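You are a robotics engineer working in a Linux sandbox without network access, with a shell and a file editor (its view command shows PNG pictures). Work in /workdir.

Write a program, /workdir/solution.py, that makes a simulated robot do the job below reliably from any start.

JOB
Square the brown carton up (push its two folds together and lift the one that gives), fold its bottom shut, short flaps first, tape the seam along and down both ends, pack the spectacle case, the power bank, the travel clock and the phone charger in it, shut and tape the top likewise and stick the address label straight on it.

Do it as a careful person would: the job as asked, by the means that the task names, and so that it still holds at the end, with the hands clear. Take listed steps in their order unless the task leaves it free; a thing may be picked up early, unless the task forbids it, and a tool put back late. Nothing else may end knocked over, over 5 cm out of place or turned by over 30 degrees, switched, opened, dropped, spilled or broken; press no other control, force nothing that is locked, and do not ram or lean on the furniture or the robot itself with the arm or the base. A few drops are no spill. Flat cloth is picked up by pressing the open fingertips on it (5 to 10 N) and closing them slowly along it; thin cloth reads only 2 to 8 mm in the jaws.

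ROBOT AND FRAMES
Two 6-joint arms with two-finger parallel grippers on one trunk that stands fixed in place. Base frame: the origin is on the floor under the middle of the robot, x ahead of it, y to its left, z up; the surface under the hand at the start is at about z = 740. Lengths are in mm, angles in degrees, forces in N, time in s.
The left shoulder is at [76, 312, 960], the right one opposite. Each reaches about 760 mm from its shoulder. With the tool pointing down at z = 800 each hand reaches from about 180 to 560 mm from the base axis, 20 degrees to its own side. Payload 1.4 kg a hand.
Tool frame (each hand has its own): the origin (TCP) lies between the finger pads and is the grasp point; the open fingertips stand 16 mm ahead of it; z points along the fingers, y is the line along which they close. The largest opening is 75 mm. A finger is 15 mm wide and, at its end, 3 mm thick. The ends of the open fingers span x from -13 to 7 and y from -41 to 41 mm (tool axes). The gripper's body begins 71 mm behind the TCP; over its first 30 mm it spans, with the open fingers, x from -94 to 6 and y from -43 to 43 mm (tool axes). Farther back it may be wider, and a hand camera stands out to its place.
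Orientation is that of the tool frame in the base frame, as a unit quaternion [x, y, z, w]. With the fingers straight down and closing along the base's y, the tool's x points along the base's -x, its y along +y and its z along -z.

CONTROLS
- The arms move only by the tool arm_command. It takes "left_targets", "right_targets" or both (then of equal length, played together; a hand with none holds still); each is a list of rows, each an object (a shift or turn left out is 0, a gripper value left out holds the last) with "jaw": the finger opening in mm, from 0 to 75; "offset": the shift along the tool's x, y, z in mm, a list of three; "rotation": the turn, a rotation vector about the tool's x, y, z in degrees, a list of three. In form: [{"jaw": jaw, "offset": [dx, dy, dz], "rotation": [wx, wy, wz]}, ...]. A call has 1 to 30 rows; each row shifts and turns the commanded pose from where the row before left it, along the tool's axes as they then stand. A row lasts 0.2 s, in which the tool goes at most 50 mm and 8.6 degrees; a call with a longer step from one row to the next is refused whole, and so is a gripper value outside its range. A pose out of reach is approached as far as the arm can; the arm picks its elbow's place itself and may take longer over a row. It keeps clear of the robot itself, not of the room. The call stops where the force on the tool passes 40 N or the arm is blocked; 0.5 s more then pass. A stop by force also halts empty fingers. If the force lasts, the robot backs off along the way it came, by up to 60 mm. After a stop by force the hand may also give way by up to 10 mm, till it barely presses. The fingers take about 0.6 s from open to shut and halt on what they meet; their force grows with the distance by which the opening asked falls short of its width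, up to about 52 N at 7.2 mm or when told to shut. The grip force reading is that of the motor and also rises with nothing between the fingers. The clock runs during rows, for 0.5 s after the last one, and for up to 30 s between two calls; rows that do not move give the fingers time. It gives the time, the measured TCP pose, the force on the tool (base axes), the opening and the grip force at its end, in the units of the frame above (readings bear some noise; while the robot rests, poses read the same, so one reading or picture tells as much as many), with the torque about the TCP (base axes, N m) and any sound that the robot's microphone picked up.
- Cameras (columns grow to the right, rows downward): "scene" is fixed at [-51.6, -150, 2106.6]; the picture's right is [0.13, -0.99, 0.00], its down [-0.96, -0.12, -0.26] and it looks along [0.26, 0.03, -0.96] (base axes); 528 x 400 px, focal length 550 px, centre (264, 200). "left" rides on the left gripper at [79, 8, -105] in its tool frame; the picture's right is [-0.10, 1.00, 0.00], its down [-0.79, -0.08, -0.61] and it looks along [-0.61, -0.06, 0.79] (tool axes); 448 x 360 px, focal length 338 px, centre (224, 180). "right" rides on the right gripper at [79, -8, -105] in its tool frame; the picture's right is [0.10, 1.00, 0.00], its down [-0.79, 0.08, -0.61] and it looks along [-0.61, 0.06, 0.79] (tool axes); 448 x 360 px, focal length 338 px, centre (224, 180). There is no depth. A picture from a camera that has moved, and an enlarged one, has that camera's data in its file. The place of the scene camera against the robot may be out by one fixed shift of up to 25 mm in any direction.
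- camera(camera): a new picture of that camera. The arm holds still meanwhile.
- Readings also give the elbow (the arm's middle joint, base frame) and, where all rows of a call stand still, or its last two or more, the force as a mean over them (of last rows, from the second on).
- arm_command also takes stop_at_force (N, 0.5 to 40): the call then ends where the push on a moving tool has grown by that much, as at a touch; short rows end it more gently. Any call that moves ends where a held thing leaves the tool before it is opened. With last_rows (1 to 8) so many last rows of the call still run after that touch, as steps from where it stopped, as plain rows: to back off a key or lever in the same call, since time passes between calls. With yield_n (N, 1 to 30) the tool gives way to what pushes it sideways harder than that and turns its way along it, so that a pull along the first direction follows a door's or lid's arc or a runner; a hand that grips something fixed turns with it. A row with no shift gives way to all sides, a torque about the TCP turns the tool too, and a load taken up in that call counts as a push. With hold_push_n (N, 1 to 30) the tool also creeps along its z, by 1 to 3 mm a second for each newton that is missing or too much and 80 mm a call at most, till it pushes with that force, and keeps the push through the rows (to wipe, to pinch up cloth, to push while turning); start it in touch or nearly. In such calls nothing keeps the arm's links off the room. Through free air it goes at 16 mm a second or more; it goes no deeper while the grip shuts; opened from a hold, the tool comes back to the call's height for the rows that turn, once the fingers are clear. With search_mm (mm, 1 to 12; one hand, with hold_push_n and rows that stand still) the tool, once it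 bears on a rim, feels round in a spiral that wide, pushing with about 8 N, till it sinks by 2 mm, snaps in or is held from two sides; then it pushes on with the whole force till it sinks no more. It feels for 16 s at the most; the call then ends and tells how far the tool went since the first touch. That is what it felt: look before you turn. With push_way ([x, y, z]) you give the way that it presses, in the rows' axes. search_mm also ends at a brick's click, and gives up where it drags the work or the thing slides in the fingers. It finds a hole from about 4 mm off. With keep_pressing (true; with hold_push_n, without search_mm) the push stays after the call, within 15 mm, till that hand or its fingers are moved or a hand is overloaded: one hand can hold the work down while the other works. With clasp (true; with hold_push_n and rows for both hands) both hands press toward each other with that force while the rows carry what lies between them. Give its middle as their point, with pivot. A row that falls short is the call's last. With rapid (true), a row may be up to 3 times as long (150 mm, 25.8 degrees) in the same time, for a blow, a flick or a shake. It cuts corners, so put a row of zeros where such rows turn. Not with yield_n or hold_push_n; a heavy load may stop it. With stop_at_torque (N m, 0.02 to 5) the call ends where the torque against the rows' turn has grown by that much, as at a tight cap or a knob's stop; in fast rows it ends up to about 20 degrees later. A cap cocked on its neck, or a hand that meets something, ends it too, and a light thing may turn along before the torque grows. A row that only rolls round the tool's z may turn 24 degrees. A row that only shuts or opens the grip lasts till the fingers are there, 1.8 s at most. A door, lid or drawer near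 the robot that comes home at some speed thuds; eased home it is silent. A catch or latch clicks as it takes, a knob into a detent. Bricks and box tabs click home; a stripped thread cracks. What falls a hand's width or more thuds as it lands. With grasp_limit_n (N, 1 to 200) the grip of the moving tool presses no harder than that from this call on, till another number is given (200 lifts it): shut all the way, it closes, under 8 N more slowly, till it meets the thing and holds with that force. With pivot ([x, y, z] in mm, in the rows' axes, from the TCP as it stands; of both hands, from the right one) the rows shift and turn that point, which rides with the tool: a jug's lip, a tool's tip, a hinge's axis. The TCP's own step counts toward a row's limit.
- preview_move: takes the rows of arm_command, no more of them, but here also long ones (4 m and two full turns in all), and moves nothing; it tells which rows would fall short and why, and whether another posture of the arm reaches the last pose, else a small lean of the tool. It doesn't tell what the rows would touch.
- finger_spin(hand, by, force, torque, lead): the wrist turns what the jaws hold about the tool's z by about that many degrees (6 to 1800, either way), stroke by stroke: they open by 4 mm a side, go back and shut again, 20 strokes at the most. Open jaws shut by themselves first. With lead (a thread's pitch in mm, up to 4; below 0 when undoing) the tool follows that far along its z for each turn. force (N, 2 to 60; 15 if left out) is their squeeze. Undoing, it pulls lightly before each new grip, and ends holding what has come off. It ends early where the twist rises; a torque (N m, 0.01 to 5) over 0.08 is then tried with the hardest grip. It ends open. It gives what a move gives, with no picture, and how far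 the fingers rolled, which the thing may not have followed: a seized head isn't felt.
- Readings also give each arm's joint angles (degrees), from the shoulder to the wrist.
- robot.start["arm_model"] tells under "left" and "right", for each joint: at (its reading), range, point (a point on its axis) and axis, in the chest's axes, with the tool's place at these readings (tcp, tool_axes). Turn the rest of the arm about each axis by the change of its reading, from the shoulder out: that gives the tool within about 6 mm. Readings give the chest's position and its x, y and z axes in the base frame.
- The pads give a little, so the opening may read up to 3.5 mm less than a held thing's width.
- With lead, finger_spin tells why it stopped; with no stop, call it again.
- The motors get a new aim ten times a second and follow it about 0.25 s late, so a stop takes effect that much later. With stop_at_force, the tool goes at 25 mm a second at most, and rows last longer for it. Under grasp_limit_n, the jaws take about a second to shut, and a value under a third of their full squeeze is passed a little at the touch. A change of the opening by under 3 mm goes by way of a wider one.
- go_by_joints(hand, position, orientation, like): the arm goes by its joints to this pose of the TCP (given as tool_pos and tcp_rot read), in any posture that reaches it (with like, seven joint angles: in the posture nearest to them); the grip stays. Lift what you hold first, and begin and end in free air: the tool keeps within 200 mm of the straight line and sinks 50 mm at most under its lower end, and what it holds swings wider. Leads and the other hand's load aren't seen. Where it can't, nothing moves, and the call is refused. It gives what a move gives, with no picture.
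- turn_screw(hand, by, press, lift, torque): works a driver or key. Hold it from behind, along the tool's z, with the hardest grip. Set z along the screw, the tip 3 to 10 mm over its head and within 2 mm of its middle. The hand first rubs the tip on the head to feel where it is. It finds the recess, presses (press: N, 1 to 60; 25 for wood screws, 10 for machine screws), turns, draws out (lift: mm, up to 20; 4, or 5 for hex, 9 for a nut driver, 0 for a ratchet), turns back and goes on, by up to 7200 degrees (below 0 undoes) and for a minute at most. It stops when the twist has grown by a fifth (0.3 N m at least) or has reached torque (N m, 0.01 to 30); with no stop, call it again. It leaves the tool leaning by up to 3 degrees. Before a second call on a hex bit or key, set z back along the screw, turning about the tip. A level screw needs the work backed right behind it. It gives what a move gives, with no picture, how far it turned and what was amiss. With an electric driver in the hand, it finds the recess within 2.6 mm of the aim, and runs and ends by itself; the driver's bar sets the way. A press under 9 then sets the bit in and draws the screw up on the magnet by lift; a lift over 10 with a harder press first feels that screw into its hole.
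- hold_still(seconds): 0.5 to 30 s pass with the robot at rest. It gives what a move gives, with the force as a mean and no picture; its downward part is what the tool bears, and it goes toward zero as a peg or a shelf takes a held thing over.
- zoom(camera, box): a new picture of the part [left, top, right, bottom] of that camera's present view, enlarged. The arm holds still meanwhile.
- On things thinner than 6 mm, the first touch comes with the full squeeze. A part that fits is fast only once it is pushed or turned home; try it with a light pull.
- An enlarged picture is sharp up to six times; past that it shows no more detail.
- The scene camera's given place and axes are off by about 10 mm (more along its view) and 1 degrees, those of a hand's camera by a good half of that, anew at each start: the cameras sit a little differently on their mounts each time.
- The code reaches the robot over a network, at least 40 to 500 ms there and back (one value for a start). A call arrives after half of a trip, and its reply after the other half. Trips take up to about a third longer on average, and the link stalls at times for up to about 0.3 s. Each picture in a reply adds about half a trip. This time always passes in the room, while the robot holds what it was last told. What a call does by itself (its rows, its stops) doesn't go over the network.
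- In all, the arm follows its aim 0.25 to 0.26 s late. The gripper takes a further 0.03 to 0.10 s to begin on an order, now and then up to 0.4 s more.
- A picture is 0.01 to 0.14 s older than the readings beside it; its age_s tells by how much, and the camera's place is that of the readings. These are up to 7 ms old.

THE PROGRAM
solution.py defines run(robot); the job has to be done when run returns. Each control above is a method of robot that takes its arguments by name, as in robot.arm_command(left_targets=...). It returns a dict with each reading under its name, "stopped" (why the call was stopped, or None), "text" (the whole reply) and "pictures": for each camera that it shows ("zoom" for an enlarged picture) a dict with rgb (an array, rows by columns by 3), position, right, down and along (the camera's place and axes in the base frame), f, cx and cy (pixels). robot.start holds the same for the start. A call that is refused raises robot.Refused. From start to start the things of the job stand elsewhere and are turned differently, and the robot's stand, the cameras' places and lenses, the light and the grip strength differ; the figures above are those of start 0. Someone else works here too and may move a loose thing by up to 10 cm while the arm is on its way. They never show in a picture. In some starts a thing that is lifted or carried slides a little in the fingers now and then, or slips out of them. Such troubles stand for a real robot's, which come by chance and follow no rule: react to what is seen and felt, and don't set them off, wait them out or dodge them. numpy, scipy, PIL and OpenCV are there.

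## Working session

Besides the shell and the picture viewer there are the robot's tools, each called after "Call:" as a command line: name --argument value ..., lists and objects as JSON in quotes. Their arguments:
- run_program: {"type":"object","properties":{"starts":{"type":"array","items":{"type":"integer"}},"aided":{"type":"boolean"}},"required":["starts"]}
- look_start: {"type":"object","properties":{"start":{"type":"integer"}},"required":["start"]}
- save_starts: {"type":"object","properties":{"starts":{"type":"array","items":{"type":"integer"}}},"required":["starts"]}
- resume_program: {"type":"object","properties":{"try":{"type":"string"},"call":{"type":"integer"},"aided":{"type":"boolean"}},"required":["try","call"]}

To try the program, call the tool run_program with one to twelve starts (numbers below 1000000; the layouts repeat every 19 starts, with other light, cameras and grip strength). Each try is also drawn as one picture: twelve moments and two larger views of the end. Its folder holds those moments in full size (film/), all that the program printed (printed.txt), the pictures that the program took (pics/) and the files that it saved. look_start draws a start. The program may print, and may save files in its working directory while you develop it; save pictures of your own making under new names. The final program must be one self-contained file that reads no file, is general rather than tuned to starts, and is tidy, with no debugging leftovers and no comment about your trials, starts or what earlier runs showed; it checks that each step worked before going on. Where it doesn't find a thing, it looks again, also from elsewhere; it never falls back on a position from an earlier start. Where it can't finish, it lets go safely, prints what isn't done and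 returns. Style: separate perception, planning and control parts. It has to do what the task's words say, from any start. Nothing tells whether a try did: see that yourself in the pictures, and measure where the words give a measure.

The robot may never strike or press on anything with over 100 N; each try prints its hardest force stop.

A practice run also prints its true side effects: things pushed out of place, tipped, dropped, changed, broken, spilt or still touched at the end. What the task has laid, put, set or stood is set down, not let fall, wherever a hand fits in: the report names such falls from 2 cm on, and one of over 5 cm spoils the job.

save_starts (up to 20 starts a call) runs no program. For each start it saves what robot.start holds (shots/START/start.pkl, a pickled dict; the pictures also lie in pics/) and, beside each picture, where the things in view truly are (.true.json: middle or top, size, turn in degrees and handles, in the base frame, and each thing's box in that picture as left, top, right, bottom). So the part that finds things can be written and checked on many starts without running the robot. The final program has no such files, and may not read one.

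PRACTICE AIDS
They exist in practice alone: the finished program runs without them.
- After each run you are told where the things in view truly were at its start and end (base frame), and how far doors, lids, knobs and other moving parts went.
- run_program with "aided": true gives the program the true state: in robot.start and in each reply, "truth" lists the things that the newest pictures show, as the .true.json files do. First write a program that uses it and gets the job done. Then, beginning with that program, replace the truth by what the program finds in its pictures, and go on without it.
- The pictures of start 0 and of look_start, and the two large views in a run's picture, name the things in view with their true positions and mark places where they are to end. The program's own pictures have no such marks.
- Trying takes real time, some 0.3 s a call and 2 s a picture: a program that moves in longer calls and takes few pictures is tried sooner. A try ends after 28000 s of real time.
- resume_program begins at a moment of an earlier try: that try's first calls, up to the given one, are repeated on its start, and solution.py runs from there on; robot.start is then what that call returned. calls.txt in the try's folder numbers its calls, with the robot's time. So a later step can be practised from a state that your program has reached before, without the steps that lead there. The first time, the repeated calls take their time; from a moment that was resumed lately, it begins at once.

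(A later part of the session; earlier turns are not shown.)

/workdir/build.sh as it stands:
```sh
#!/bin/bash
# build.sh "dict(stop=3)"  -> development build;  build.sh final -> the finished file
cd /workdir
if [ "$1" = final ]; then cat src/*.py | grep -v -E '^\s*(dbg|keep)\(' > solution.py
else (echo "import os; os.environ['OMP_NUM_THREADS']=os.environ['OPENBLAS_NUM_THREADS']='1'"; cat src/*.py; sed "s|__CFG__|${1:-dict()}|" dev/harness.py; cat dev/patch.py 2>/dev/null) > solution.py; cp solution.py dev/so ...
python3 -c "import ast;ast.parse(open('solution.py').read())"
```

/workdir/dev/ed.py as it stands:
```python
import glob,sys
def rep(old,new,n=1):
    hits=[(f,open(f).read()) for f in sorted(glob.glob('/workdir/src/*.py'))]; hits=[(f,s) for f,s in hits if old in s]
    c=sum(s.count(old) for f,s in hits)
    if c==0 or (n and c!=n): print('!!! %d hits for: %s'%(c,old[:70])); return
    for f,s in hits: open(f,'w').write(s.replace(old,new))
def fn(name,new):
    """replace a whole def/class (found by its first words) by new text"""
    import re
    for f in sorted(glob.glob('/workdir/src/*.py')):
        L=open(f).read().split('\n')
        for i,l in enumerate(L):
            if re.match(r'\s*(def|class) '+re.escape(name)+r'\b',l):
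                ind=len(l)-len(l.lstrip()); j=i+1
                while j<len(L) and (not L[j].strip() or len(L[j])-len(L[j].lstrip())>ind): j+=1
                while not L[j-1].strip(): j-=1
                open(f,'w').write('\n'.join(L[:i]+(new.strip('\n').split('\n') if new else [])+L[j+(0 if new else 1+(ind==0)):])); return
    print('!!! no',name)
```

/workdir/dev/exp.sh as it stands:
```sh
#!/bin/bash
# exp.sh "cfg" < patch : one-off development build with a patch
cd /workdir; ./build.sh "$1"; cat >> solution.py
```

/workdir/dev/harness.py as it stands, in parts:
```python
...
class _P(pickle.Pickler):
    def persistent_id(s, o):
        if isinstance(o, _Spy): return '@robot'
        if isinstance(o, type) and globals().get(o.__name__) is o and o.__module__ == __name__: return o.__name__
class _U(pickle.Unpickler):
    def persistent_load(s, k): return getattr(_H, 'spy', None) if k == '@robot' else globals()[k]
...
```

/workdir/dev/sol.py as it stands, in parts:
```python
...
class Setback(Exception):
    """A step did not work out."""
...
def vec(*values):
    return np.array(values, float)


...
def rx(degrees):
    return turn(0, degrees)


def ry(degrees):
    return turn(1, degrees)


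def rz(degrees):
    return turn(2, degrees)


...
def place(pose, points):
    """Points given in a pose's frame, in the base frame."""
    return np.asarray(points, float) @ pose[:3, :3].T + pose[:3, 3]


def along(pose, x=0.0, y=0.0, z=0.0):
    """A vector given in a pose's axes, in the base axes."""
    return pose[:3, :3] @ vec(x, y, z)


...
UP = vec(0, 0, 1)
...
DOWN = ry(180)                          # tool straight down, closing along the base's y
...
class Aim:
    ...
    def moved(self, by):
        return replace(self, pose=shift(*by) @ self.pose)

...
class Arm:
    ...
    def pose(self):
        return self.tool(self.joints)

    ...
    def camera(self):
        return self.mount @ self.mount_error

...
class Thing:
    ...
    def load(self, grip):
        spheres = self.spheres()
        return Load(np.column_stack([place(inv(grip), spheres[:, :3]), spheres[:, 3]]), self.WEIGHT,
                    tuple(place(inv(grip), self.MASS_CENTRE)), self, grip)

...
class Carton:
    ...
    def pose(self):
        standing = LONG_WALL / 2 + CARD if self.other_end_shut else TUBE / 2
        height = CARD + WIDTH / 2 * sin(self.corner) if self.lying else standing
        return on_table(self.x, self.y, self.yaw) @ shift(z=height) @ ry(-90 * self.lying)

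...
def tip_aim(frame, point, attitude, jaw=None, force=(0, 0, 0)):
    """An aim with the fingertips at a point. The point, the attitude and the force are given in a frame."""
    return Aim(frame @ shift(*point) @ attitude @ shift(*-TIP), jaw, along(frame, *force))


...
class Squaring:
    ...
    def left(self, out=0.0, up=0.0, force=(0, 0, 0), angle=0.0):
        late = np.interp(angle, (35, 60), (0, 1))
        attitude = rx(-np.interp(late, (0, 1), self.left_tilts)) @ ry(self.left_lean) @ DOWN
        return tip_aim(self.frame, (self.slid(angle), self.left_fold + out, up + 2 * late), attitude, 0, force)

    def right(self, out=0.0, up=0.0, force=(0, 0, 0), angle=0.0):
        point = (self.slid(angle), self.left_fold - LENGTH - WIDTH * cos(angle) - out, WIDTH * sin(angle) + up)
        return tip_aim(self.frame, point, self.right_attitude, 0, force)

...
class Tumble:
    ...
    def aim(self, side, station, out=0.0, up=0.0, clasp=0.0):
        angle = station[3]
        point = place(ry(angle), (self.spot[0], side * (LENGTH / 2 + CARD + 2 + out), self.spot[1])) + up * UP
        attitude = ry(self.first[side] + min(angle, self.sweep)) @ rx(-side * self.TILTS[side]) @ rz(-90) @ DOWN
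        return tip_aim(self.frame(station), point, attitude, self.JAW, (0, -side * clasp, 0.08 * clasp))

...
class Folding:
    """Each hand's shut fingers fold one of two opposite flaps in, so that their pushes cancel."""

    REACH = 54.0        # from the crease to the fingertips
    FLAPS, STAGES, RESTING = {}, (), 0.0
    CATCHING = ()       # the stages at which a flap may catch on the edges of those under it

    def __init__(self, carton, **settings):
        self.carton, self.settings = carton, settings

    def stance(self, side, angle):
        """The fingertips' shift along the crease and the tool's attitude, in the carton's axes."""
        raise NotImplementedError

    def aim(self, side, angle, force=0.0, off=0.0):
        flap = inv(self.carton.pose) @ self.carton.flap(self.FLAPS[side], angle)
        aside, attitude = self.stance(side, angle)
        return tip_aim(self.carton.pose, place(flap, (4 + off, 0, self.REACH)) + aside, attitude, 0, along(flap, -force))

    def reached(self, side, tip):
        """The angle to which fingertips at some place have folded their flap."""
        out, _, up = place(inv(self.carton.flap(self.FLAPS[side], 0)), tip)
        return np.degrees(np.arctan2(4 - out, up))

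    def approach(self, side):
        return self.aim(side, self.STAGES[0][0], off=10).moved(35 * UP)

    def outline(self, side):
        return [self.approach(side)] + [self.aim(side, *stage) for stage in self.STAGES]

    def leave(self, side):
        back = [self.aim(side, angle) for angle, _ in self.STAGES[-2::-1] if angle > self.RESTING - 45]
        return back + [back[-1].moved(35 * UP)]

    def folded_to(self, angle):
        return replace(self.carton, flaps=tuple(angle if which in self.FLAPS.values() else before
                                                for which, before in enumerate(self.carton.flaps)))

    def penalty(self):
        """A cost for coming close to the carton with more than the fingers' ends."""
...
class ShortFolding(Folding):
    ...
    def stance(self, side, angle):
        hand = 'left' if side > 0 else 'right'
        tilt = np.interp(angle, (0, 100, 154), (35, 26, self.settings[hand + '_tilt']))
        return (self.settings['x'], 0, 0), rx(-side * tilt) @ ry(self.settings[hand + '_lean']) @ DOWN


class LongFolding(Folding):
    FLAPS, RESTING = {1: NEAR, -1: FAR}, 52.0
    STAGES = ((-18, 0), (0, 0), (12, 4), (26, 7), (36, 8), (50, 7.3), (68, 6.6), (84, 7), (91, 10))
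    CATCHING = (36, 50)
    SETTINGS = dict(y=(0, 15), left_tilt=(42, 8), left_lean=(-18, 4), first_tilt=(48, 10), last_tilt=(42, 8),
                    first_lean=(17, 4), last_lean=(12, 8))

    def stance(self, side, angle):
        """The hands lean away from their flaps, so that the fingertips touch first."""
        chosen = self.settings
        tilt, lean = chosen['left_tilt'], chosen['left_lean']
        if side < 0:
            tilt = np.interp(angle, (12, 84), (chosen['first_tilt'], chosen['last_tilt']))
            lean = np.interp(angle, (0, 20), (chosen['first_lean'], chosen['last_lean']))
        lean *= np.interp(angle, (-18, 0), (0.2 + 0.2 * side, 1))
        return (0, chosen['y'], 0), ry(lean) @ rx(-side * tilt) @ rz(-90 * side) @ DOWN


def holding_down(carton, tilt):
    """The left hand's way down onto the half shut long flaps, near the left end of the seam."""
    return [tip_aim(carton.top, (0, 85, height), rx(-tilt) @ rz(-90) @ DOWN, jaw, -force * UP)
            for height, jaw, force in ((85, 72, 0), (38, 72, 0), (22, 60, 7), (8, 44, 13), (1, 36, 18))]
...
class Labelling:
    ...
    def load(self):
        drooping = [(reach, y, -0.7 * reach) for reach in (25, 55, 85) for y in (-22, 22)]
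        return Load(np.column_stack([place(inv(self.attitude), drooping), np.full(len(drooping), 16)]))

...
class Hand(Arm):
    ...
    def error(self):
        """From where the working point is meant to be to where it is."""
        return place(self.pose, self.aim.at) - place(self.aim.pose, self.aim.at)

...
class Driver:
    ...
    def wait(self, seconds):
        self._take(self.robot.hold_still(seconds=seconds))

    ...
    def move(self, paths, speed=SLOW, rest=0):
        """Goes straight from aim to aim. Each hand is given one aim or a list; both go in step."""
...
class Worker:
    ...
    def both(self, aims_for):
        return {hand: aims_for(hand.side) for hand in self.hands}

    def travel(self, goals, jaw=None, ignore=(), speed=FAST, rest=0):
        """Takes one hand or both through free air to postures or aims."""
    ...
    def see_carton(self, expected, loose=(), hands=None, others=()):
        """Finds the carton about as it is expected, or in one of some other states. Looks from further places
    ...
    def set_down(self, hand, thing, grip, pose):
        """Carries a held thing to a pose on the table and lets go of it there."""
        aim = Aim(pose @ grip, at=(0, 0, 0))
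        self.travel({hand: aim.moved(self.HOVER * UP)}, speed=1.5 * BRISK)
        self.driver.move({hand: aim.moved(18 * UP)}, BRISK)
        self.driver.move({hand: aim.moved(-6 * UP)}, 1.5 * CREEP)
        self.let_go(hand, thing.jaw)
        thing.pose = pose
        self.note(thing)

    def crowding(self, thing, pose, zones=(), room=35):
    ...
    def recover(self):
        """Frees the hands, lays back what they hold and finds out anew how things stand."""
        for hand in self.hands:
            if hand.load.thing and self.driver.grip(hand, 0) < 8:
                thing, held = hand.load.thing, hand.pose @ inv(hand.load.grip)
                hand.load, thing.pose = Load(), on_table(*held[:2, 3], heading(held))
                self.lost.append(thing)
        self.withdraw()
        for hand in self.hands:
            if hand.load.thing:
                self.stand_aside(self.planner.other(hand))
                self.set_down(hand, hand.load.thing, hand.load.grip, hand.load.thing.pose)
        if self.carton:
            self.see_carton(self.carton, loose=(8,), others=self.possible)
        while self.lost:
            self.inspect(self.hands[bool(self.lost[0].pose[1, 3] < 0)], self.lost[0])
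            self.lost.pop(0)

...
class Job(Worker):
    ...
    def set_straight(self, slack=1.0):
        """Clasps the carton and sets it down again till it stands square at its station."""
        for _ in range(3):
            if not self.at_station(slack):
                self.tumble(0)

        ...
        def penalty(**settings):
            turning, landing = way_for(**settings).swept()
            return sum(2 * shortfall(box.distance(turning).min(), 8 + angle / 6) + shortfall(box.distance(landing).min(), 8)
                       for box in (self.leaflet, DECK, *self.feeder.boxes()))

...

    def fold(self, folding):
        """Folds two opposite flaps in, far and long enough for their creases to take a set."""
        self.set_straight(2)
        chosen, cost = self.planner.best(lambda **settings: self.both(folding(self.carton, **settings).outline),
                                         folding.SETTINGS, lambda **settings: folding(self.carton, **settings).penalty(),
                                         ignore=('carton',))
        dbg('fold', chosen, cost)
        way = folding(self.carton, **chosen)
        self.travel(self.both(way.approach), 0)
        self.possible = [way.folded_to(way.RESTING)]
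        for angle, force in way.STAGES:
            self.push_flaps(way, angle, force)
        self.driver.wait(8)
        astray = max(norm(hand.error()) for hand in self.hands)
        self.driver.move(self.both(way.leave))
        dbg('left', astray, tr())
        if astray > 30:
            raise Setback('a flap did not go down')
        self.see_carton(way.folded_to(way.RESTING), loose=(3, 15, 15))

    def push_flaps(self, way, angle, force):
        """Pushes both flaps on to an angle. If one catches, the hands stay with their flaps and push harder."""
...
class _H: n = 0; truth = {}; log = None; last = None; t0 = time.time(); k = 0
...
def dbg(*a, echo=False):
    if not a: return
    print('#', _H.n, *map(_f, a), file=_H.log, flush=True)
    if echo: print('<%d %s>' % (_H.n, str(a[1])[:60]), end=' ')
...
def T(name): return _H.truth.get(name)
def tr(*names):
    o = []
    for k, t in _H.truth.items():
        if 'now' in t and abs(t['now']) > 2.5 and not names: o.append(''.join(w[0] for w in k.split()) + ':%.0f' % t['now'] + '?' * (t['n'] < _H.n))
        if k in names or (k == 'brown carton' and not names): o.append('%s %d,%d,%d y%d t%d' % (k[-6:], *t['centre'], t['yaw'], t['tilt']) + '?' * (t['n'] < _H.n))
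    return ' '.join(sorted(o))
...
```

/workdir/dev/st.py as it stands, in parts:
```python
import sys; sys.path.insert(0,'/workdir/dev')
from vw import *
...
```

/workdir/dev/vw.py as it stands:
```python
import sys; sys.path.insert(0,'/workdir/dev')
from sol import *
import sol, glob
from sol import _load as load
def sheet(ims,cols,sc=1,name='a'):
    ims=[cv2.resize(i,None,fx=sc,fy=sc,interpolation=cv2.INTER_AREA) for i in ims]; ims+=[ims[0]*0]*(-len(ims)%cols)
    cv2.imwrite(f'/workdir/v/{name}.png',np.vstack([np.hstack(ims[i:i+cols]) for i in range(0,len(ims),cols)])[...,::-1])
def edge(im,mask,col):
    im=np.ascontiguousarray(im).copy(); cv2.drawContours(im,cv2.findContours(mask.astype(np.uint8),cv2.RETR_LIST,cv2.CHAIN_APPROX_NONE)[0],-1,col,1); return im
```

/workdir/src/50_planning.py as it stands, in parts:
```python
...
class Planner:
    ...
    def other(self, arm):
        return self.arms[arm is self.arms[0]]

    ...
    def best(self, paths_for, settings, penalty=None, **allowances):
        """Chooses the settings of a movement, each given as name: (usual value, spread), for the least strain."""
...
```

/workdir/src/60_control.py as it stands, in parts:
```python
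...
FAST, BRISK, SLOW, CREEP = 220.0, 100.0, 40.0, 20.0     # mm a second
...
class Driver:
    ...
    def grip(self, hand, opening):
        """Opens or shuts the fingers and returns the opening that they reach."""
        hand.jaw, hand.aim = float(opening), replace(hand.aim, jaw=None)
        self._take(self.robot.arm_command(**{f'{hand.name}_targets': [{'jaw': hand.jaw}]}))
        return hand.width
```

```bash
cd /workdir && cat > /tmp/e.py <<'EOF'
import sys; sys.path.insert(0,'/workdir/dev')
from ed import *
fn('fold','''
    def fold(self, folding):
        """Folds two opposite flaps in, far and long enough for their creases to take a set."""
        self.set_straight(2)
        chosen, cost = self.planner.best(lambda **settings: self.both(folding(self.carton, **settings).outline),
                                         folding.SETTINGS, lambda **settings: folding(self.carton, **settings).penalty(),
                                         ignore=('carton',))
        dbg('fold', chosen, cost)
        way = folding(self.carton, **chosen)
        self.travel(self.both(way.approach), 0)
        self.possible = [way.folded_to(way.RESTING), *way.half_done()]
        for sides in way.turns():
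            self.push_flaps(way, [hand for hand in self.hands if hand.side in sides])
        self.driver.wait(8)
        astray = max(norm(hand.error()) for hand in self.hands)
        self.driver.move(self.both(way.leave))
        dbg('left', astray, tr())
        self.see_carton(self.possible[0], loose=(3, 15, 15), others=self.possible[1:])
        if astray > 30 or not all(folding(self.carton).is_set(side) for side in way.FLAPS):
            raise Setback('a flap did not go down')
''')
fn('push_flaps','''
    def push_flaps(self, way, hands):
        """Pushes the flaps of some hands in, stage by stage, and harder where they catch."""
        reached = -np.inf
        for angle, force in way.STAGES:
            for extra in way.HARDER.get(angle, (0,)):
                if reached < angle - 3 or angle > 60:
                    self.driver.move({hand: way.aim(hand.side, angle + 3 * extra, force + extra * way.SHARE[hand.side])
                                      for hand in hands})
                    reached = np.mean([way.reached(hand.side, hand.tip) for hand in hands])
                    dbg((angle, force + extra), reached, self.left.error(), self.right.error(), tr())
''')
rep("""    CATCHING = ()       # the stages at which a flap may catch on the edges of those under it
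""","""    HARDER = {}         # the extra forces to try at a stage where the flaps catch on the edges of those under them
    SHARE = {1: 1.0, -1: 0.4}       # each hand's part of these; the softer right arm would shoot off its flap
""")
rep("""    CATCHING = (36, 50)
""","""    HARDER = {36: (0, 1.3, 2.6, 4, 5.5, 7)}
""")
rep("""        aside, attitude = self.stance(side, angle)
        return tip_aim(self.carton.pose, place(flap, (4 + off, 0, self.REACH)) + aside, attitude, 0, along(flap, -force))
""",'''        aside, attitude = self.stance(side, angle)
        resting = self.carton.flaps[self.FLAPS[side]]
        if resting > 12:
            force *= np.interp(angle, (resting, 1.5 * resting), (0, 1))
        return tip_aim(self.carton.pose, place(flap, (4 + off, 0, self.REACH)) + aside, attitude, 0, along(flap, -force))

    def is_set(self, side):
        return self.carton.flaps[self.FLAPS[side]] > self.RESTING - 12

    def turns(self):
        """The sides that go together. A flap that is set already goes first, and holds the carton for the other."""
        return [[side for side in self.FLAPS if self.is_set(side) == state]
                for state in sorted({self.is_set(side) for side in self.FLAPS}, reverse=True)]

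    def half_done(self):
        """The states, as far as they can be told apart by sight, in which a flap has stayed up."""
        return []
''')
rep("""        return (0, chosen['y'], 0), ry(lean) @ rx(-side * tilt) @ rz(-90 * side) @ DOWN
""","""        return (0, chosen['y'], 0), ry(lean) @ rx(-side * tilt) @ rz(-90 * side) @ DOWN

    def half_done(self):
        return [replace(self.carton, flaps=(*pair, *self.carton.flaps[2:]))
                for pair in ((self.RESTING, 18), (18, self.RESTING), (18, 18))]
""")
rep("    REACH = 54.0        # from the crease to the fingertips\n","    REACH = 52.0        # from the crease to the fingertips\n")
rep("self.see_carton(self.carton, loose=(8,), others=self.possible)","self.see_carton(self.carton, loose=(8,), others=self.possible)")
EOF
python3 /tmp/e.py; dev/exp.sh "dict(stop=21)" <<'EOF'
def patch(job):
    pl=job.driver.play
    def play(*a,**k):
        pl(*a,**k)
        if job.right.load.thing:
            job.driver.robot.camera(camera='right'); t=T('red tape gun'); dbg('held',place(inv(job.right.pose),vec(*t['centre'])),tr('red tape gun'),job.right.pose[:3,2]*57,job.right.error(),job.right.width,_H.last['right_grip_force'])
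    job.driver.play=play
EOF
```

```text
(no output)
```

Call:
resume_program --try "097_start0" --call 642 --aided true

```text
start 0: the program crashed; ended at 1596 s after 81 calls; force stops 0; side effects: none; picture: runs/098_start0/film.png
truly, at the start (base frame, mm): spectacle case middle [346.0, 208.0, 757.0], turned -148.0 degrees; brown carton inside top [226.0, -117.0, 818.0], turned -85.0 degrees; power bank middle [306.0, 68.0, 751.0], turned -61.0 degrees; travel clock middle [428.0, 79.0, 753.0], turned 6.0 degrees; phone charger middle [523.0, 230.0, 754.0], turned -112.0 degrees; address label middle [530.0, 94.0, 815.0], turned -96.0 degrees; brown carton left wall middle [267.0, -78.0, 748.0], turned to 2.0 degrees (shut 90.0, open 0.0); brown carton back wall middle [283.0, -262.0, 751.0], turned to 178.0 degrees (shut 90.0, open 0.0); brown carton front top flap middle [359.0, -105.0, 742.0], turned to 0.0 degrees (shut 90.0, open 0.0); brown carton left top flap middle [352.0, -70.0, 748.0], turned to 0.0 degrees (shut 90.0, open 0.0); brown carton back top flap middle [372.0, -254.0, 751.0], turned to 0.0 degrees (shut 90.0, open 0.0); brown carton left bottom flap middle [183.0, -85.0, 748.0], turned to 0.0 degrees (shut 90.0, open 0.0); brown carton front bottom flap middle [182.0, -120.0, 742.0], turned to 0.0 degrees (shut 90.0, open 0.0); brown carton back bottom flap middle [195.0, -270.0, 751.0], turned to 0.0 degrees (shut 90.0, open 0.0); carton leaflet middle [569.0, -210.0, 883.0], turned -90.0 degrees; label feeder middle [556.0, 91.0, 777.0], turned -96.0 degrees
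truly, at the end (base frame, mm): brown carton middle [481.0, -118.0, 792.0], turned -89.0 degrees; address label middle [379.0, -106.0, 845.0], turned -180.0 degrees; red tape gun middle [411.0, -536.0, 769.0], turned 13.0 degrees; brown carton left top flap middle [403.0, -46.0, 839.0], turned to 90.0 degrees (shut 90.0, open 0.0); brown carton left wall middle [402.0, -7.0, 792.0], turned to 89.8 degrees (shut 90.0, open 0.0); brown carton back top flap middle [365.0, -120.0, 843.0], turned to 90.3 degrees (shut 90.0, open 0.0); brown carton right wall middle [406.0, -231.0, 792.0], turned to 89.8 degrees (shut 90.0, open 0.0); brown carton front top flap middle [443.0, -118.0, 843.0], turned to 90.2 degrees (shut 90.0, open 0.0); brown carton right top flap middle [405.0, -193.0, 839.0], turned to 90.0 degrees (shut 90.0, open 0.0); brown carton back wall middle [327.0, -120.0, 792.0], turned to 90.2 degrees (shut 90.0, open 0.0); label feeder middle [555.0, 91.0, 777.0], turned -96.0 degrees; carton leaflet middle [569.0, -210.0, 883.0], turned -90.0 degrees
truly, parts that move: brown carton left wall turns from 90 (shut) to 0 (open) degrees: 2 at the start, 2 to 135 on the way, 89.8 at the end; brown carton back wall turns from 90 (shut) to 0 (open) degrees: 178 at the start, 45 to 178 on the way, 90.2 at the end; brown carton front top flap turns from 90 (shut) to 0 (open) degrees: 0 at the start, -4.1 to 90.3 on the way, 90.2 at the end; brown carton left top flap turns from 90 (shut) to 0 (open) degrees: 0 at the start, 0 to 138.6 on the way, 90 at the end; brown carton back top flap turns from 90 (shut) to 0 (open) degrees: 0 at the start, -0.2 to 90.3 on the way, 90.3 at the end; brown carton left bottom flap turns from 90 (shut) to 0 (open) degrees: 0 at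 the start, 0 to 157.4 on the way, 89.7 at the end; brown carton front bottom flap turns from 90 (shut) to 0 (open) degrees: 0 at the start, 0 to 90.7 on the way, 90 at the end; brown carton back bottom flap turns from 90 (shut) to 0 (open) degrees: 0 at the start, 0 to 90.6 on the way, 90 at the end
<714 the tape gun does not stay in its place> Traceback (most recent call last):
  File "<frozen runpy>", line 203, in _run_module_as_main
  File "<frozen runpy>", line 88, in _run_code
  File "solution.py", line 2570, in run
    _dump((job, k + 1, _H.n, _H.truth), f'/workdir/states/{_key(_H.last)}.pkl'); _dump((job, k + 1, _H.n, _H.truth), f'state_{k + 1}.pkl')
    ~~~~~^^^^^^^^^^^^^^^^^^^^^^^^^^^^^^^^^^^^^^^^^^^^^^^^^^^^^^^^^^^^^^^^^^^^^^
  File "solution.py", line 2521, in _dump
    with open(f, 'wb') as g: _P(g).dump(o)
                             ~~~~~~~~~~^^^
AttributeError: Can't get local object 'patch.<locals>.play'
```

```bash
cd /workdir; dev/g 098 0 | head -36| cut -c1-200; ls runs/098_start0/pics/*.png | head -40 | xargs -n1 basename | tr '\n' ' '; python3 - <<'EOF'
import re
s=open('/workdir/dev/harness.py').read()
s=s.replace("        if isinstance(o, _Spy): return '@robot'\n","        if isinstance(o, _Spy): return '@robot'\n        if callable(o) and 'patch.<locals>' in getattr(o, '__qualname__', ''): return '@robot'\n")
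open('/workdir/dev/harness.py','w').write(s)
EOF
```

```text
# 645 spot tape gun 1.0 436,-535/31 err -1.3,1.5/-2.7
# 645 gun shift {tilt=0.0} 0.0 pen0.0
# 648 spot tape gun 1.1 435,-538/32 err -2.1,-1.0/-2.3
# 651 grasp [0. -0.8 -1.7]
# 652 spot tape gun 1.0 435,-538/31 err -1.8,-1.1/-2.8
# 655 held [-67.6 18.4 25.8] pe gun 440,-540,814 y33 t15 [0.9 -0.3 -57. ] [4.6 -2.6 2.4] 21.8 52.7
# 657 held [-68.1 18.2 25.6] pe gun 409,-533,808 y14 t16 [-0.2 -0.1 -57. ] [2. 0.8 -3.1] 21.8 51.7
# 659 held [-72.4 17.6 21.3] pe gun 437,-545,784 y13 t8 [5.3 -2. -56.7] [23.8 -10.6 15.3] 21.8 51.5
# 661 held [-73. 18.2 15.1] pe gun 436,-545,772 y13 t3 [5.2 -1.8 -56.7] [22.7 -11.2 21. ] 21.8 51.4
# 667 spot tape gun 1.0 434,-543/9 err -0.8,1.4/-2.6
# 667 gun shift {tilt=0.0} 0.0 pen0.0
# 670 spot tape gun 1.1 433,-544/10 err -2.1,-0.3/-2.4
# 676 grasp [-1.8 0.6 -1. ]
# 677 spot tape gun 1.0 433,-544/9 err -2.0,0.1/-2.6
# 680 held [-72.7 17.1 23.9] pe gun 441,-546,813 y11 t18 [0.5 -0.3 -57. ] [2.7 -2.9 -0.6] 29.4 2.8
# 682 held [-71.3 17.8 25.5] pe gun 416,-539,812 y12 t18 [1.2 -0.8 -57. ] [5.4 -5. -0.4] 21.8 52.4
# 684 held [-75.2 16.7 19. ] pe gun 440,-550,786 y13 t9 [5.5 -2.7 -56.7] [24.1 -15.4 14.9] 21.8 51.9
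# 686 held [-75.7 16.1 10.9] pe gun 439,-550,774 y13 t5 [5.5 -2.5 -56.7] [23. -14.9 18.7] 21.8 52.2
# 692 spot tape gun 1.0 438,-548/9 err -0.2,1.4/-1.8
# 692 gun shift {tilt=0.0} 0.0 pen0.0
# 695 spot tape gun 1.1 436,-550/9 err -1.6,-0.6/-1.6
# 701 grasp [0.8 0.2 0.2]
# 702 spot tape gun 1.1 437,-549/9 err -1.1,-0.3/-1.6
# 705 held [-68.4 18.4 -2.2] pe gun 440,-548,833 y11 t0 [-0.4 0.2 -57. ] [2.8 0.2 -5.9] 21.8 52.1
# 707 held [-68. 18.3 -2.2] pe gun 407,-534,833 y13 t1 [-0.8 0.1 -57. ] [-0.4 0.3 -5.4] 21.8 51.8
# 709 held [-68.7 18.5 -2.6] pe gun 407,-534,784 y13 t1 [-0.5 -0.1 -57. ] [-0.8 -0.1 -3. ] 21.8 52.0
# 711 held [-69.6 18.1 -3. ] pe gun 410,-536,769 y13 t1 [0. -0.3 -57. ] [1.3 -1.9 5.1] 21.8 52.0
# 714 SETBACK the tape gun does not stay in its place | return_gun:2203
# 719 carton 0.94 403,-121/1.4 c90.3 f[90 90 90 90] err [-0.8 -0.7 1.9] | bbf:90? btf:90 carton 481,-118,792 y-89 t90 fbf:90? ftf:90 ltf:90 lw:90 rtf:90
# 722 spot tape gun 1.0 409,-535/11 err -1.9,1.1/-2.0
709_right.png 712_right.png 716_right.png 719_right.png 721_right.png 723_right.png 725_right.png 731_right.png 734_right.png 741_right.png 744_right.png 746_right.png 748_right.png 750_right.png 756_right.png 760_right.png 767_right.png 770_right.png 772_right.png 774_right.png 776_right.png 783_left.png 784_right.png 787_right.png 
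```

```bash
cd /workdir && cat > /tmp/e.py <<'EOF'
import sys; sys.path.insert(0,'/workdir/dev')
from ed import *
rep("""        self.driver.move({hand: aim.moved(18 * UP)}, BRISK)
        self.driver.move({hand: aim.moved(-6 * UP)}, 1.5 * CREEP)
""","""        self.driver.move({hand: aim.moved(18 * UP)}, BRISK)
        if norm(hand.error()) > 16:     # it has turned in the fingers and touches early; a lighter grip lets it turn back
            self.driver.grip(hand, thing.width - 2)
        self.driver.move({hand: aim.moved(-6 * UP)}, 1.5 * CREEP)
        dbg('set down', hand.error(), hand.width)
""")
EOF
python3 /tmp/e.py; sed -n 172,194p src/60_control.py; ./build.sh "dict()"; cat dev/dryrun.py | head -70; timeout 500 python3 dev/dryrun.py 8 | tail -20
```

```text
            count = int(length / (speed * ROW_TIME)) + 1
            for hand, goal in zip(routes, goals):
                tracks[hand] += [Aim(pose, jaw) for pose in hand.tool(np.linspace(starts[hand], goal, count + 1)[1:])]
                starts[hand] = goal
        self.play(tracks, rest)

    def settle(self, *hands, tolerance=1.2):
        """In free air, corrects the hands till their working points are where they are meant to be."""
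        for _ in range(3):
            astray = [hand for hand in hands if norm(hand.error()) > tolerance]
            if not astray:
                return
            for hand in astray:
                hand.correct()
            self.play({hand: [hand.aim] for hand in astray})

    def grip(self, hand, opening):
        """Opens or shuts the fingers and returns the opening that they reach."""
        hand.jaw, hand.aim = float(opening), replace(hand.aim, jaw=None)
        self._take(self.robot.arm_command(**{f'{hand.name}_targets': [{'jaw': hand.jaw}]}))
        return hand.width


# dryrun.py [-v] layouts : kinematic run with perfect perception
import sys; sys.path.insert(0,'/workdir/dev')
from vw import *
V='-v' in sys.argv
def truth(st):
    T={}
    for f in glob.glob(f'/workdir/shots/{st}/pics/*.true.json')+glob.glob(f'/workdir/shots/{st}/*.true.json'):
        d=json.load(open(f))
        for t in (d if isinstance(d,list) else d['things']): T[t['name']]=t
    return T
class R:
    Refused=KeyError
def dry(st):
    T=truth(st); r=R(); r.start=pickle.load(open(f'/workdir/shots/{st}/start.pkl','rb')); job=Job(r); d=job.driver; P=job.planner; out=[]; cur=['']
    def note(*a): out.append(f'{cur[0]}:'+' '.join(map(sol._f,a)))
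    def dbg(*a,**k):
        if len(a)>2 and isinstance(a[-2],dict) and (V or a[-1]>4): note(*a)
        if a[0]=='shift plan' and (V or a[2].min()>4): note(*a)
    sol.dbg=dbg; sol.keep=lambda *a:0
    worst={}
    def play(tracks,rest=0):
        for aims in zip(*tracks.values()):
            for h,a in zip(tracks,aims):
                h.command=h.command_for(a); h.read=h.goal-sag(h.side,h.goal,h.effort)
                if a.jaw is not None: h.width=h.jaw=a.jaw
            for h in tracks:
                o=P.other(h); q=h.goal+h.effort/STIFFNESS
                for k,v in (('lim',min(h.margin(q),h.margin(h.goal))),('arm',min(P.arm_gap(h,q,None,o.goal+o.effort/STIFFNESS),P.arm_gap(h,h.goal))),('body',P.room_gap(h,q,None,set(P.obstacles)-{'robot'}))):
                    if v<0: worst[cur[0],h.name[0],k]=min(worst.get((cur[0],h.name[0],k),0),v)
    d.play=play; d.get_in_step=lambda h:0; d.wait=lambda s:0; d.views=lambda h,**k:[None]; d.settle=lambda *a,**k:0
    def grip(h,o): h.width=o or want[0]; h.aim=replace(h.aim,jaw=None); want[0]=0; return h.width
    d.grip=grip; want=[0]
    def spot(th,*a,**k): want[0]=(th.width-1.5)*(th is not job.feeder); job.note(th); return True
    job.spot=spot
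    def roll(aims,*a,**k): d.move({job.right:aims}); d.sounds[:]=['snap']
    job.roll=roll
    sol.find_carton=lambda e,*a,**k:(e,1); sol.taped_share=sol.seen_share=lambda *a:1; sol.find_thing=lambda t,*a,**k:(t.pose,1)
    if 'patch_dry' in globals(): patch_dry(job)
    c=T['brown carton inside']; yaw=c['yaw']+90; F=on_table(*c['top'][:2],yaw)@shift(45,0); job.note(Carton(*place(F,(0,-75,0))[:2],yaw))
    for th in job.items+[job.feeder]:
        t=T.get(th.name) or dict(centre=(230,330),yaw=0); th.pose=on_table(*t['centre'][:2],t['yaw']+90); job.note(th)
    t=T.get('red tape gun'); job.gun.pose=(on_table(*t['centre'][:2],t['yaw']) if t else F@shift(38,-398)@rz(5))@shift(141.5,-51); job.note(job.gun); job.gun_home=job.gun.pose
    l=T['carton leaflet']['centre'] if 'carton leaflet' in T else (F[0,3]+230,F[1,3]-65); job.leaflet=Box(facing((l[0]-18,l[1],883),(-cos(21),0,sin(21)),(0,0,1)),vec(168,235,2))
    job.table=TableTop.__new__(TableTop); job.table.outline=np.array([[(x,y)] for x,y in ((l[0]-400,l[1]-540),(l[0],l[1]-540),(l[0],l[1]+580),(l[0]-400,l[1]+580))],np.float32)
    P.obstacles['leaflet']=[job.leaflet]; P.obstacles['unseen back']=[Box(shift(job.leaflet.pose[0,3]+210,0,1000),vec(100,1500,900))]
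    job.lay_out(); t0=time.process_time()
    for k,(name,step) in list(enumerate(job.steps()))[2:int(os.environ.get('STOP',99))]:
        if str(k) in os.environ.get('SKIP','').split(','):
            if k in (8,18): job.note(replace(job.carton,flaps=(90,)*4))
            continue
        cur[0]=k
        try: step(); os.environ.get('REC') and job.recover()
        except Setback as e:
            note('FAIL',e,[f.name for f in traceback.extract_tb(e.__traceback__)][1:],traceback.extract_tb(e.__traceback__)[1].lineno); break
    print(f'== {st} flat {F[0,3]:.0f},{F[1,3]:.0f}/{yaw:.0f} st {job.station[0]:.0f} cpu {time.process_time()-t0:.0f}',' '.join(f'{a}{b}-{c}{v:.0f}' for (a,b,c),v in worst.items()))
    for o in out: print('   ',o[:230])
if os.path.exists('/workdir/dev/drypatch.py'): exec(open('/workdir/dev/drypatch.py').read())
for st in [a for a in sys.argv[1:] if a[0]!='-']: dry(int(st))
== 8 flat 340,-145/0 st 405 cpu 167 7r-lim-2
    6:fold {x=-21.1 left_lean=-3.3 right_lean=-3.4 left_tilt=7.6 right_tilt=5.5} 11.2 r0J4=84 pen8.4
    7:fold {y=12.0 left_tilt=41.6 left_lean=-18.7 first_tilt=59.4 last_tilt=41.1 first_lean=11.9 last_lean=11.0} 11.7 r2J4=85 r4*J4=86 pen0.2
    15:fold {x=-24.6 left_lean=-1.4 right_lean=-1.4 left_tilt=8.2 right_tilt=7.9} 6.5  pen5.9
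    16:fold {y=6.9 left_tilt=42.0 left_lean=-18.0 first_tilt=37.3 last_tilt=42.0 first_lean=10.7 last_lean=12.0} 16.7 r2s30:leaflet=4 pen0.0
    18:label 1 {pitch=25.3 skew=12.1 roll=-0.0 y=-6.7} 4.3 l12J6=-114
```

```bash
cd /workdir && mkdir -p /tmp/dry && cp dev/sol.py /tmp/dry/ && (nohup nice -n 19 python3 dev/dryrun.py 14 13 5 6 7 9 10 11 15 17 18 > /tmp/dry/out.txt 2>&1 &)
```

```text
(no output)
```

Call:
run_program --starts '[1,2,3,4]' --aided true

```text
start 1: the program ran to its end; ended at 1531 s after 738 calls; force stops 0; side effects: none; picture: runs/099_start1/film.png
truly, at the start (base frame, mm): spectacle case middle [398.0, 141.0, 757.0], turned -165.0 degrees; brown carton inside top [395.0, -245.0, 818.0], turned -90.0 degrees; power bank middle [323.0, 7.0, 751.0], turned 71.0 degrees; travel clock middle [463.0, -38.0, 753.0], turned -99.0 degrees; phone charger middle [500.0, 135.0, 754.0], turned 37.0 degrees; address label middle [610.0, 20.0, 815.0], turned -90.0 degrees; brown carton left bottom flap middle [355.0, -210.0, 748.0], turned to 0.0 degrees (shut 90.0, open 0.0); brown carton front bottom flap middle [351.0, -245.0, 742.0], turned to 0.0 degrees (shut 90.0, open 0.0); brown carton left wall middle [440.0, -210.0, 748.0], turned to 2.0 degrees (shut 90.0, open 0.0); brown carton back bottom flap middle [351.0, -395.0, 751.0], turned to 0.0 degrees (shut 90.0, open 0.0); brown carton left top flap middle [525.0, -210.0, 748.0], turned to 0.0 degrees (shut 90.0, open 0.0); brown carton back wall middle [440.0, -395.0, 751.0], turned to 178.0 degrees (shut 90.0, open 0.0); brown carton front top flap middle [529.0, -245.0, 742.0], turned to 0.0 degrees (shut 90.0, open 0.0); brown carton back top flap middle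 [529.0, -395.0, 751.0], turned to 0.0 degrees (shut 90.0, open 0.0); carton leaflet middle [668.0, -310.0, 883.0], turned -90.0 degrees; label feeder middle [636.0, 20.0, 777.0], turned -90.0 degrees
truly, at the end (base frame, mm): brown carton middle [497.0, -120.0, 792.0], turned -89.0 degrees; address label middle [395.0, -114.0, 845.0], turned -179.0 degrees; brown carton right top flap middle [421.0, -196.0, 839.0], turned to 90.0 degrees (shut 90.0, open 0.0); brown carton right wall middle [422.0, -234.0, 792.0], turned to 89.7 degrees (shut 90.0, open 0.0); brown carton back top flap middle [381.0, -124.0, 843.0], turned to 90.3 degrees (shut 90.0, open 0.0); brown carton back wall middle [343.0, -124.0, 792.0], turned to 90.3 degrees (shut 90.0, open 0.0); brown carton front top flap middle [458.0, -121.0, 843.0], turned to 90.2 degrees (shut 90.0, open 0.0); brown carton left top flap middle [418.0, -49.0, 839.0], turned to 90.0 degrees (shut 90.0, open 0.0); red tape gun middle [483.0, -644.0, 769.0], turned 5.0 degrees; carton leaflet middle [668.0, -310.0, 883.0], turned -90.0 degrees
truly, parts that move: brown carton left bottom flap turns from 90 (shut) to 0 (open) degrees: 0 at the start, 0 to 154.6 on the way, 89.7 at the end; brown carton front bottom flap turns from 90 (shut) to 0 (open) degrees: 0 at the start, 0 to 90.7 on the way, 90 at the end; brown carton left wall turns from 90 (shut) to 0 (open) degrees: 2 at the start, 2 to 135 on the way, 89.7 at the end; brown carton back bottom flap turns from 90 (shut) to 0 (open) degrees: 0 at the start, 0 to 90.6 on the way, 90 at the end; brown carton left top flap turns from 90 (shut) to 0 (open) degrees: 0 at the start, 0 to 138.6 on the way, 90 at the end; brown carton back wall turns from 90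 (shut) to 0 (open) degrees: 178 at the start, 45 to 178 on the way, 90.3 at the end; brown carton front top flap turns from 90 (shut) to 0 (open) degrees: 0 at the start, -1.6 to 90.3 on the way, 90.2 at the end; brown carton back top flap turns from 90 (shut) to 0 (open) degrees: 0 at the start, -0.3 to 90.3 on the way, 90.3 at the end
1@52 2@77 3@113 4@134 5@171 6@184 7@212 8@231 <269 the tape did not run on> <314 the tape did not run on> 9@384 10@395 11@407 12@448 13@494 14@524 15@571 16@597 17@616 18@669 19@686 20@705 21@731 22@736 23@738 real 1207 cpu 157

start 2: the program ran to its end; ended at 1490 s after 627 calls; force stops 0; side effects: none; picture: runs/099_start2/film.png
truly, at the start (base frame, mm): brown carton middle [340.0, -145.0, 742.0], turned -90.0 degrees; spectacle case middle [317.0, 196.0, 757.0], turned -174.0 degrees; brown carton inside top [295.0, -145.0, 818.0], turned -90.0 degrees; power bank middle [221.0, 102.0, 751.0], turned -84.0 degrees; travel clock middle [412.0, 9.0, 753.0], turned -96.0 degrees; phone charger middle [345.0, 87.0, 754.0], turned 76.0 degrees; address label middle [510.0, 120.0, 815.0], turned -90.0 degrees; brown carton left bottom flap middle [255.0, -110.0, 748.0], turned to 0.0 degrees (shut 90.0, open 0.0); brown carton left wall middle [340.0, -110.0, 748.0], turned to 2.0 degrees (shut 90.0, open 0.0); brown carton front bottom flap middle [251.0, -145.0, 742.0], turned to 0.0 degrees (shut 90.0, open 0.0); label feeder middle [536.0, 120.0, 777.0], turned -90.0 degrees; brown carton back bottom flap middle [251.0, -295.0, 751.0], turned to 0.0 degrees (shut 90.0, open 0.0); brown carton left top flap middle [425.0, -110.0, 748.0], turned to 0.0 degrees (shut 90.0, open 0.0); brown carton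 back wall middle [340.0, -295.0, 751.0], turned to 178.0 degrees (shut 90.0, open 0.0); brown carton front top flap middle [429.0, -145.0, 742.0], turned to 0.0 degrees (shut 90.0, open 0.0); brown carton right bottom flap middle [255.0, -330.0, 744.0], turned to -0.0 degrees (shut 90.0, open 0.0)
truly, at the end (base frame, mm): brown carton middle [482.0, -132.0, 792.0], turned -99.0 degrees; spectacle case middle [455.0, -129.0, 764.0], turned 171.0 degrees; power bank middle [380.0, -164.0, 759.0], turned 170.0 degrees; travel clock middle [396.0, -77.0, 760.0], turned 170.0 degrees; phone charger middle [390.0, -135.0, 784.0], turned -10.0 degrees; address label middle [317.0, 110.0, 740.0], turned 4.0 degrees; brown carton back top flap middle [331.0, -108.0, 881.0], turned to 0.9 degrees (shut 90.0, open 0.0); brown carton right top flap middle [395.0, -194.0, 850.0], turned to 72.7 degrees (shut 90.0, open 0.0); brown carton left top flap middle [418.0, -47.0, 844.0], turned to 82.8 degrees (shut 90.0, open 0.0); brown carton right wall middle [389.0, -230.0, 792.0], turned to 90.0 degrees (shut 90.0, open 0.0); brown carton front top flap middle [482.0, -132.0, 881.0], turned to 1.2 degrees (shut 90.0, open 0.0); brown carton left wall middle [424.0, -9.0, 792.0], turned to 90.0 degrees (shut 90.0, open 0.0); brown carton back wall middle [331.0, -108.0, 792.0], turned to 90.0 degrees (shut 90.0, open 0.0); brown carton right bottom flap middle [395.0, -193.0, 745.0], turned to 89.7 degrees (shut 90.0, open 0.0); carton leaflet middle [572.0, -211.0, 883.0], turned -91.0 degrees; brown carton left bottom flap middle [418.0, -47.0, 745.0], turned to 89.7 degrees (shut 90.0, open 0.0)
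truly, parts that move: brown carton left bottom flap turns from 90 (shut) to 0 (open) degrees: 0 at the start, 0 to 157.2 on the way, 89.7 at the end; brown carton left wall turns from 90 (shut) to 0 (open) degrees: 2 at the start, 2 to 135 on the way, 90 at the end; brown carton front bottom flap turns from 90 (shut) to 0 (open) degrees: 0 at the start, 0 to 90.7 on the way, 90 at the end; brown carton back bottom flap turns from 90 (shut) to 0 (open) degrees: 0 at the start, 0 to 90.6 on the way, 90 at the end; brown carton left top flap turns from 90 (shut) to 0 (open) degrees: 0 at the start, 0 to 138.6 on the way, 82.8 at the end; brown carton back wall turns from 90 (shut) to 0 (open) degrees: 178 at the start, 45 to 178 on the way, 90 at the end; brown carton front top flap turns from 90 (shut) to 0 (open) degrees: 0 at the start, -2 to 11 on the way, 1.2 at the end; brown carton right bottom flap turns from 90 (shut) to 0 (open) degrees: -0 at the start, -0 to 157.7 on the way, 89.7 at the end
1@49 2@74 3@107 4@124 5@161 6@174 7@203 8@222 9@288 10@298 11@308 12@354 13@398 14@448 15@492 16@509 <532 a flap did not go down> <572 a flap did not go down> <627 a flap did not go down> FAIL 16 folding the long top flaps 627 Setback('a flap did not go down')
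real 1340 cpu 290

start 3: the program ran to its end; ended at 464 s after 220 calls; force stops 0; side effects: none; picture: runs/099_start3/film.png
truly, at the start (base frame, mm): brown carton middle [485.0, -263.0, 742.0], turned -89.0 degrees; spectacle case middle [427.0, 91.0, 757.0], turned -119.0 degrees; brown carton inside top [440.0, -264.0, 818.0], turned -89.0 degrees; power bank middle [577.0, 191.0, 751.0], turned 172.0 degrees; travel clock middle [466.0, -63.0, 753.0], turned 156.0 degrees; phone charger middle [557.0, 1.0, 754.0], turned -57.0 degrees; address label middle [683.0, 41.0, 815.0], turned -95.0 degrees; brown carton left bottom flap middle [399.0, -229.0, 748.0], turned to 0.0 degrees (shut 90.0, open 0.0); brown carton front bottom flap middle [396.0, -265.0, 742.0], turned to 0.0 degrees (shut 90.0, open 0.0); brown carton left wall middle [484.0, -228.0, 748.0], turned to 2.0 degrees (shut 90.0, open 0.0); brown carton back bottom flap middle [398.0, -415.0, 751.0], turned to 0.0 degrees (shut 90.0, open 0.0); brown carton left top flap middle [569.0, -227.0, 748.0], turned to 0.0 degrees (shut 90.0, open 0.0); brown carton back wall middle [487.0, -413.0, 751.0], turned to 178.0 degrees (shut 90.0, open 0.0); brown carton front top flap middle [574.0, -262.0, 742.0], turned to 0.0 degrees (shut 90.0, open 0.0); brown carton back top flap middle [576.0, -412.0, 751.0], turned to 0.0 degrees (shut 90.0, open 0.0); carton leaflet middle [705.0, -270.0, 883.0], turned -92.0 degrees
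truly, at the end (base frame, mm): brown carton middle [487.0, -272.0, 742.0], turned -92.0 degrees; spectacle case middle [359.0, 193.0, 757.0], turned -180.0 degrees; brown carton inside top [442.0, -270.0, 818.0], turned -92.0 degrees; power bank middle [577.0, 191.0, 751.0], turned 172.0 degrees; phone charger middle [459.0, 302.0, 754.0], turned -86.0 degrees; address label middle [683.0, 41.0, 815.0], turned -95.0 degrees; brown carton right bottom flap middle [396.0, -454.0, 744.0], turned to -0.0 degrees (shut 90.0, open 0.0); brown carton back bottom flap middle [393.0, -419.0, 751.0], turned to 0.0 degrees (shut 90.0, open 0.0); brown carton left bottom flap middle [403.0, -234.0, 748.0], turned to 0.0 degrees (shut 90.0, open 0.0); brown carton right wall middle [481.0, -457.0, 744.0], turned to 2.0 degrees (shut 90.0, open 0.0); brown carton back wall middle [482.0, -422.0, 751.0], turned to 178.0 degrees (shut 90.0, open 0.0); brown carton front bottom flap middle [398.0, -269.0, 742.0], turned to 0.0 degrees (shut 90.0, open 0.0); brown carton left wall middle [488.0, -237.0, 748.0], turned to 2.0 degrees (shut 90.0, open 0.0); red tape gun middle [523.0, -642.0, 769.0], turned 28.0 degrees; brown carton right top flap middle [566.0, -459.0, 744.0], turned to -0.0 degrees (shut 90.0, open 0.0); brown carton back top flap middle [571.0, -425.0, 751.0], turned to 0.0 degrees (shut 90.0, open 0.0)
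truly, parts that move: brown carton left bottom flap turns from 90 (shut) to 0 (open) degrees: 0 at the start, 0 to 0 on the way, 0 at the end; brown carton front bottom flap turns from 90 (shut) to 0 (open) degrees: 0 at the start, 0 to 0 on the way, 0 at the end; brown carton left wall turns from 90 (shut) to 0 (open) degrees: 2 at the start, 2 to 2 on the way, 2 at the end; brown carton back bottom flap turns from 90 (shut) to 0 (open) degrees: 0 at the start, 0 to 0 on the way, 0 at the end; brown carton left top flap turns from 90 (shut) to 0 (open) degrees: 0 at the start, 0 to 0 on the way, 0 at the end; brown carton back wall turns from 90 (shut) to 0 (open) degrees: 178 at the start, 178 to 178 on the way, 178 at the end; brown carton front top flap turns from 90 (shut) to 0 (open) degrees: 0 at the start, 0 to 0 on the way, 0 at the end; brown carton back top flap turns from 90 (shut) to 0 (open) degrees: 0 at the start, 0 to 0 on the way, 0 at the end
1@50 2@75 <138 the phone charger could not be gripped> 3@210 <210 the right arm cannot take the pose that is needed [from: ] [> <215 the right arm cannot take the pose that is needed [from: ] [> <220 the right arm cannot take the pose that is needed [from: ] [> FAIL 3 laying the tape gun ready 220 Setback('the right arm cannot take the pose that is needed [from: ] [to: r0J3=18]')
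real 426 cpu 131

start 4: the program ran to its end; ended at 557 s after 271 calls; force stops 0; side effects: none; picture: runs/099_start4/film.png
truly, at the start (base frame, mm): brown carton middle [370.0, -259.0, 742.0], turned -101.0 degrees; spectacle case middle [428.0, 152.0, 757.0], turned -109.0 degrees; brown carton inside top [326.0, -250.0, 818.0], turned -101.0 degrees; power bank middle [299.0, -6.0, 751.0], turned 149.0 degrees; travel clock middle [418.0, -35.0, 753.0], turned 119.0 degrees; phone charger middle [609.0, 191.0, 754.0], turned -96.0 degrees; address label middle [589.0, 67.0, 815.0], turned -86.0 degrees; brown carton left bottom flap middle [293.0, -208.0, 748.0], turned to 0.0 degrees (shut 90.0, open 0.0); brown carton left wall middle [376.0, -225.0, 748.0], turned to 2.0 degrees (shut 90.0, open 0.0); brown carton front bottom flap middle [282.0, -242.0, 742.0], turned to 0.0 degrees (shut 90.0, open 0.0); brown carton left top flap middle [460.0, -241.0, 748.0], turned to 0.0 degrees (shut 90.0, open 0.0); brown carton front top flap middle [457.0, -276.0, 742.0], turned to 0.0 degrees (shut 90.0, open 0.0); brown carton back bottom flap middle [253.0, -389.0, 751.0], turned to 0.0 degrees (shut 90.0, open 0.0); brown carton back wall middle [340.0, -406.0, 751.0], turned to 178.0 degrees (shut 90.0, open 0.0); carton leaflet middle [598.0, -236.0, 883.0], turned -87.0 degrees; brown carton back top flap middle [427.0, -423.0, 751.0], turned to 0.0 degrees (shut 90.0, open 0.0)
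truly, at the end (base frame, mm): brown carton middle [342.0, -205.0, 866.0], turned -81.0 degrees; spectacle case middle [428.0, 152.0, 757.0], turned -109.0 degrees; brown carton inside top [418.0, -192.0, 911.0], turned -81.0 degrees; power bank middle [299.0, 240.0, 751.0], turned 0.0 degrees; travel clock middle [387.0, 287.0, 753.0], turned 91.0 degrees; phone charger middle [609.0, 191.0, 754.0], turned -96.0 degrees; address label middle [589.0, 67.0, 815.0], turned -86.0 degrees; brown carton front bottom flap middle [342.0, -205.0, 955.0], turned to 0.1 degrees (shut 90.0, open 0.0); brown carton left bottom flap middle [400.0, -82.0, 951.0], turned to 1.7 degrees (shut 90.0, open 0.0); brown carton right bottom flap middle [430.0, -265.0, 917.0], turned to 84.5 degrees (shut 90.0, open 0.0); brown carton back bottom flap middle [494.0, -179.0, 955.0], turned to 0.0 degrees (shut 90.0, open 0.0); brown carton left wall middle [400.0, -81.0, 866.0], turned to 90.2 degrees (shut 90.0, open 0.0); brown carton right wall middle [436.0, -302.0, 866.0], turned to 90.2 degrees (shut 90.0, open 0.0); brown carton back wall middle [494.0, -179.0, 866.0], turned to 89.8 degrees (shut 90.0, open 0.0); brown carton front top flap middle [342.0, -205.0, 778.0], turned to 0.2 degrees (shut 90.0, open 0.0); brown carton left top flap middle [400.0, -82.0, 782.0], turned to 1.1 degrees (shut 90.0, open 0.0)
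truly, parts that move: brown carton left bottom flap turns from 90 (shut) to 0 (open) degrees: 0 at the start, 0 to 11.8 on the way, 1.7 at the end; brown carton left wall turns from 90 (shut) to 0 (open) degrees: 2 at the start, 2 to 135.1 on the way, 90.2 at the end; brown carton front bottom flap turns from 90 (shut) to 0 (open) degrees: 0 at the start, 0 to 0.1 on the way, 0.1 at the end; brown carton left top flap turns from 90 (shut) to 0 (open) degrees: 0 at the start, 0 to 2.2 on the way, 1.1 at the end; brown carton front top flap turns from 90 (shut) to 0 (open) degrees: 0 at the start, -0.5 to 0.2 on the way, 0.2 at the end; brown carton back bottom flap turns from 90 (shut) to 0 (open) degrees: 0 at the start, 0 to 0 on the way, 0 at the end; brown carton back wall turns from 90 (shut) to 0 (open) degrees: 178 at the start, 45 to 178 on the way, 89.8 at the end; brown carton back top flap turns from 90 (shut) to 0 (open) degrees: 0 at the start, 0 to 1.2 on the way, 1 at the end
1@53 2@78 3@118 4@134 5@171 6@182 <208 a flap did not go down> <239 a flap did not go down> <271 a flap did not go down> FAIL 6 folding the short bottom flaps 271 Setback('a flap did not go down')
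real 422 cpu 65
```

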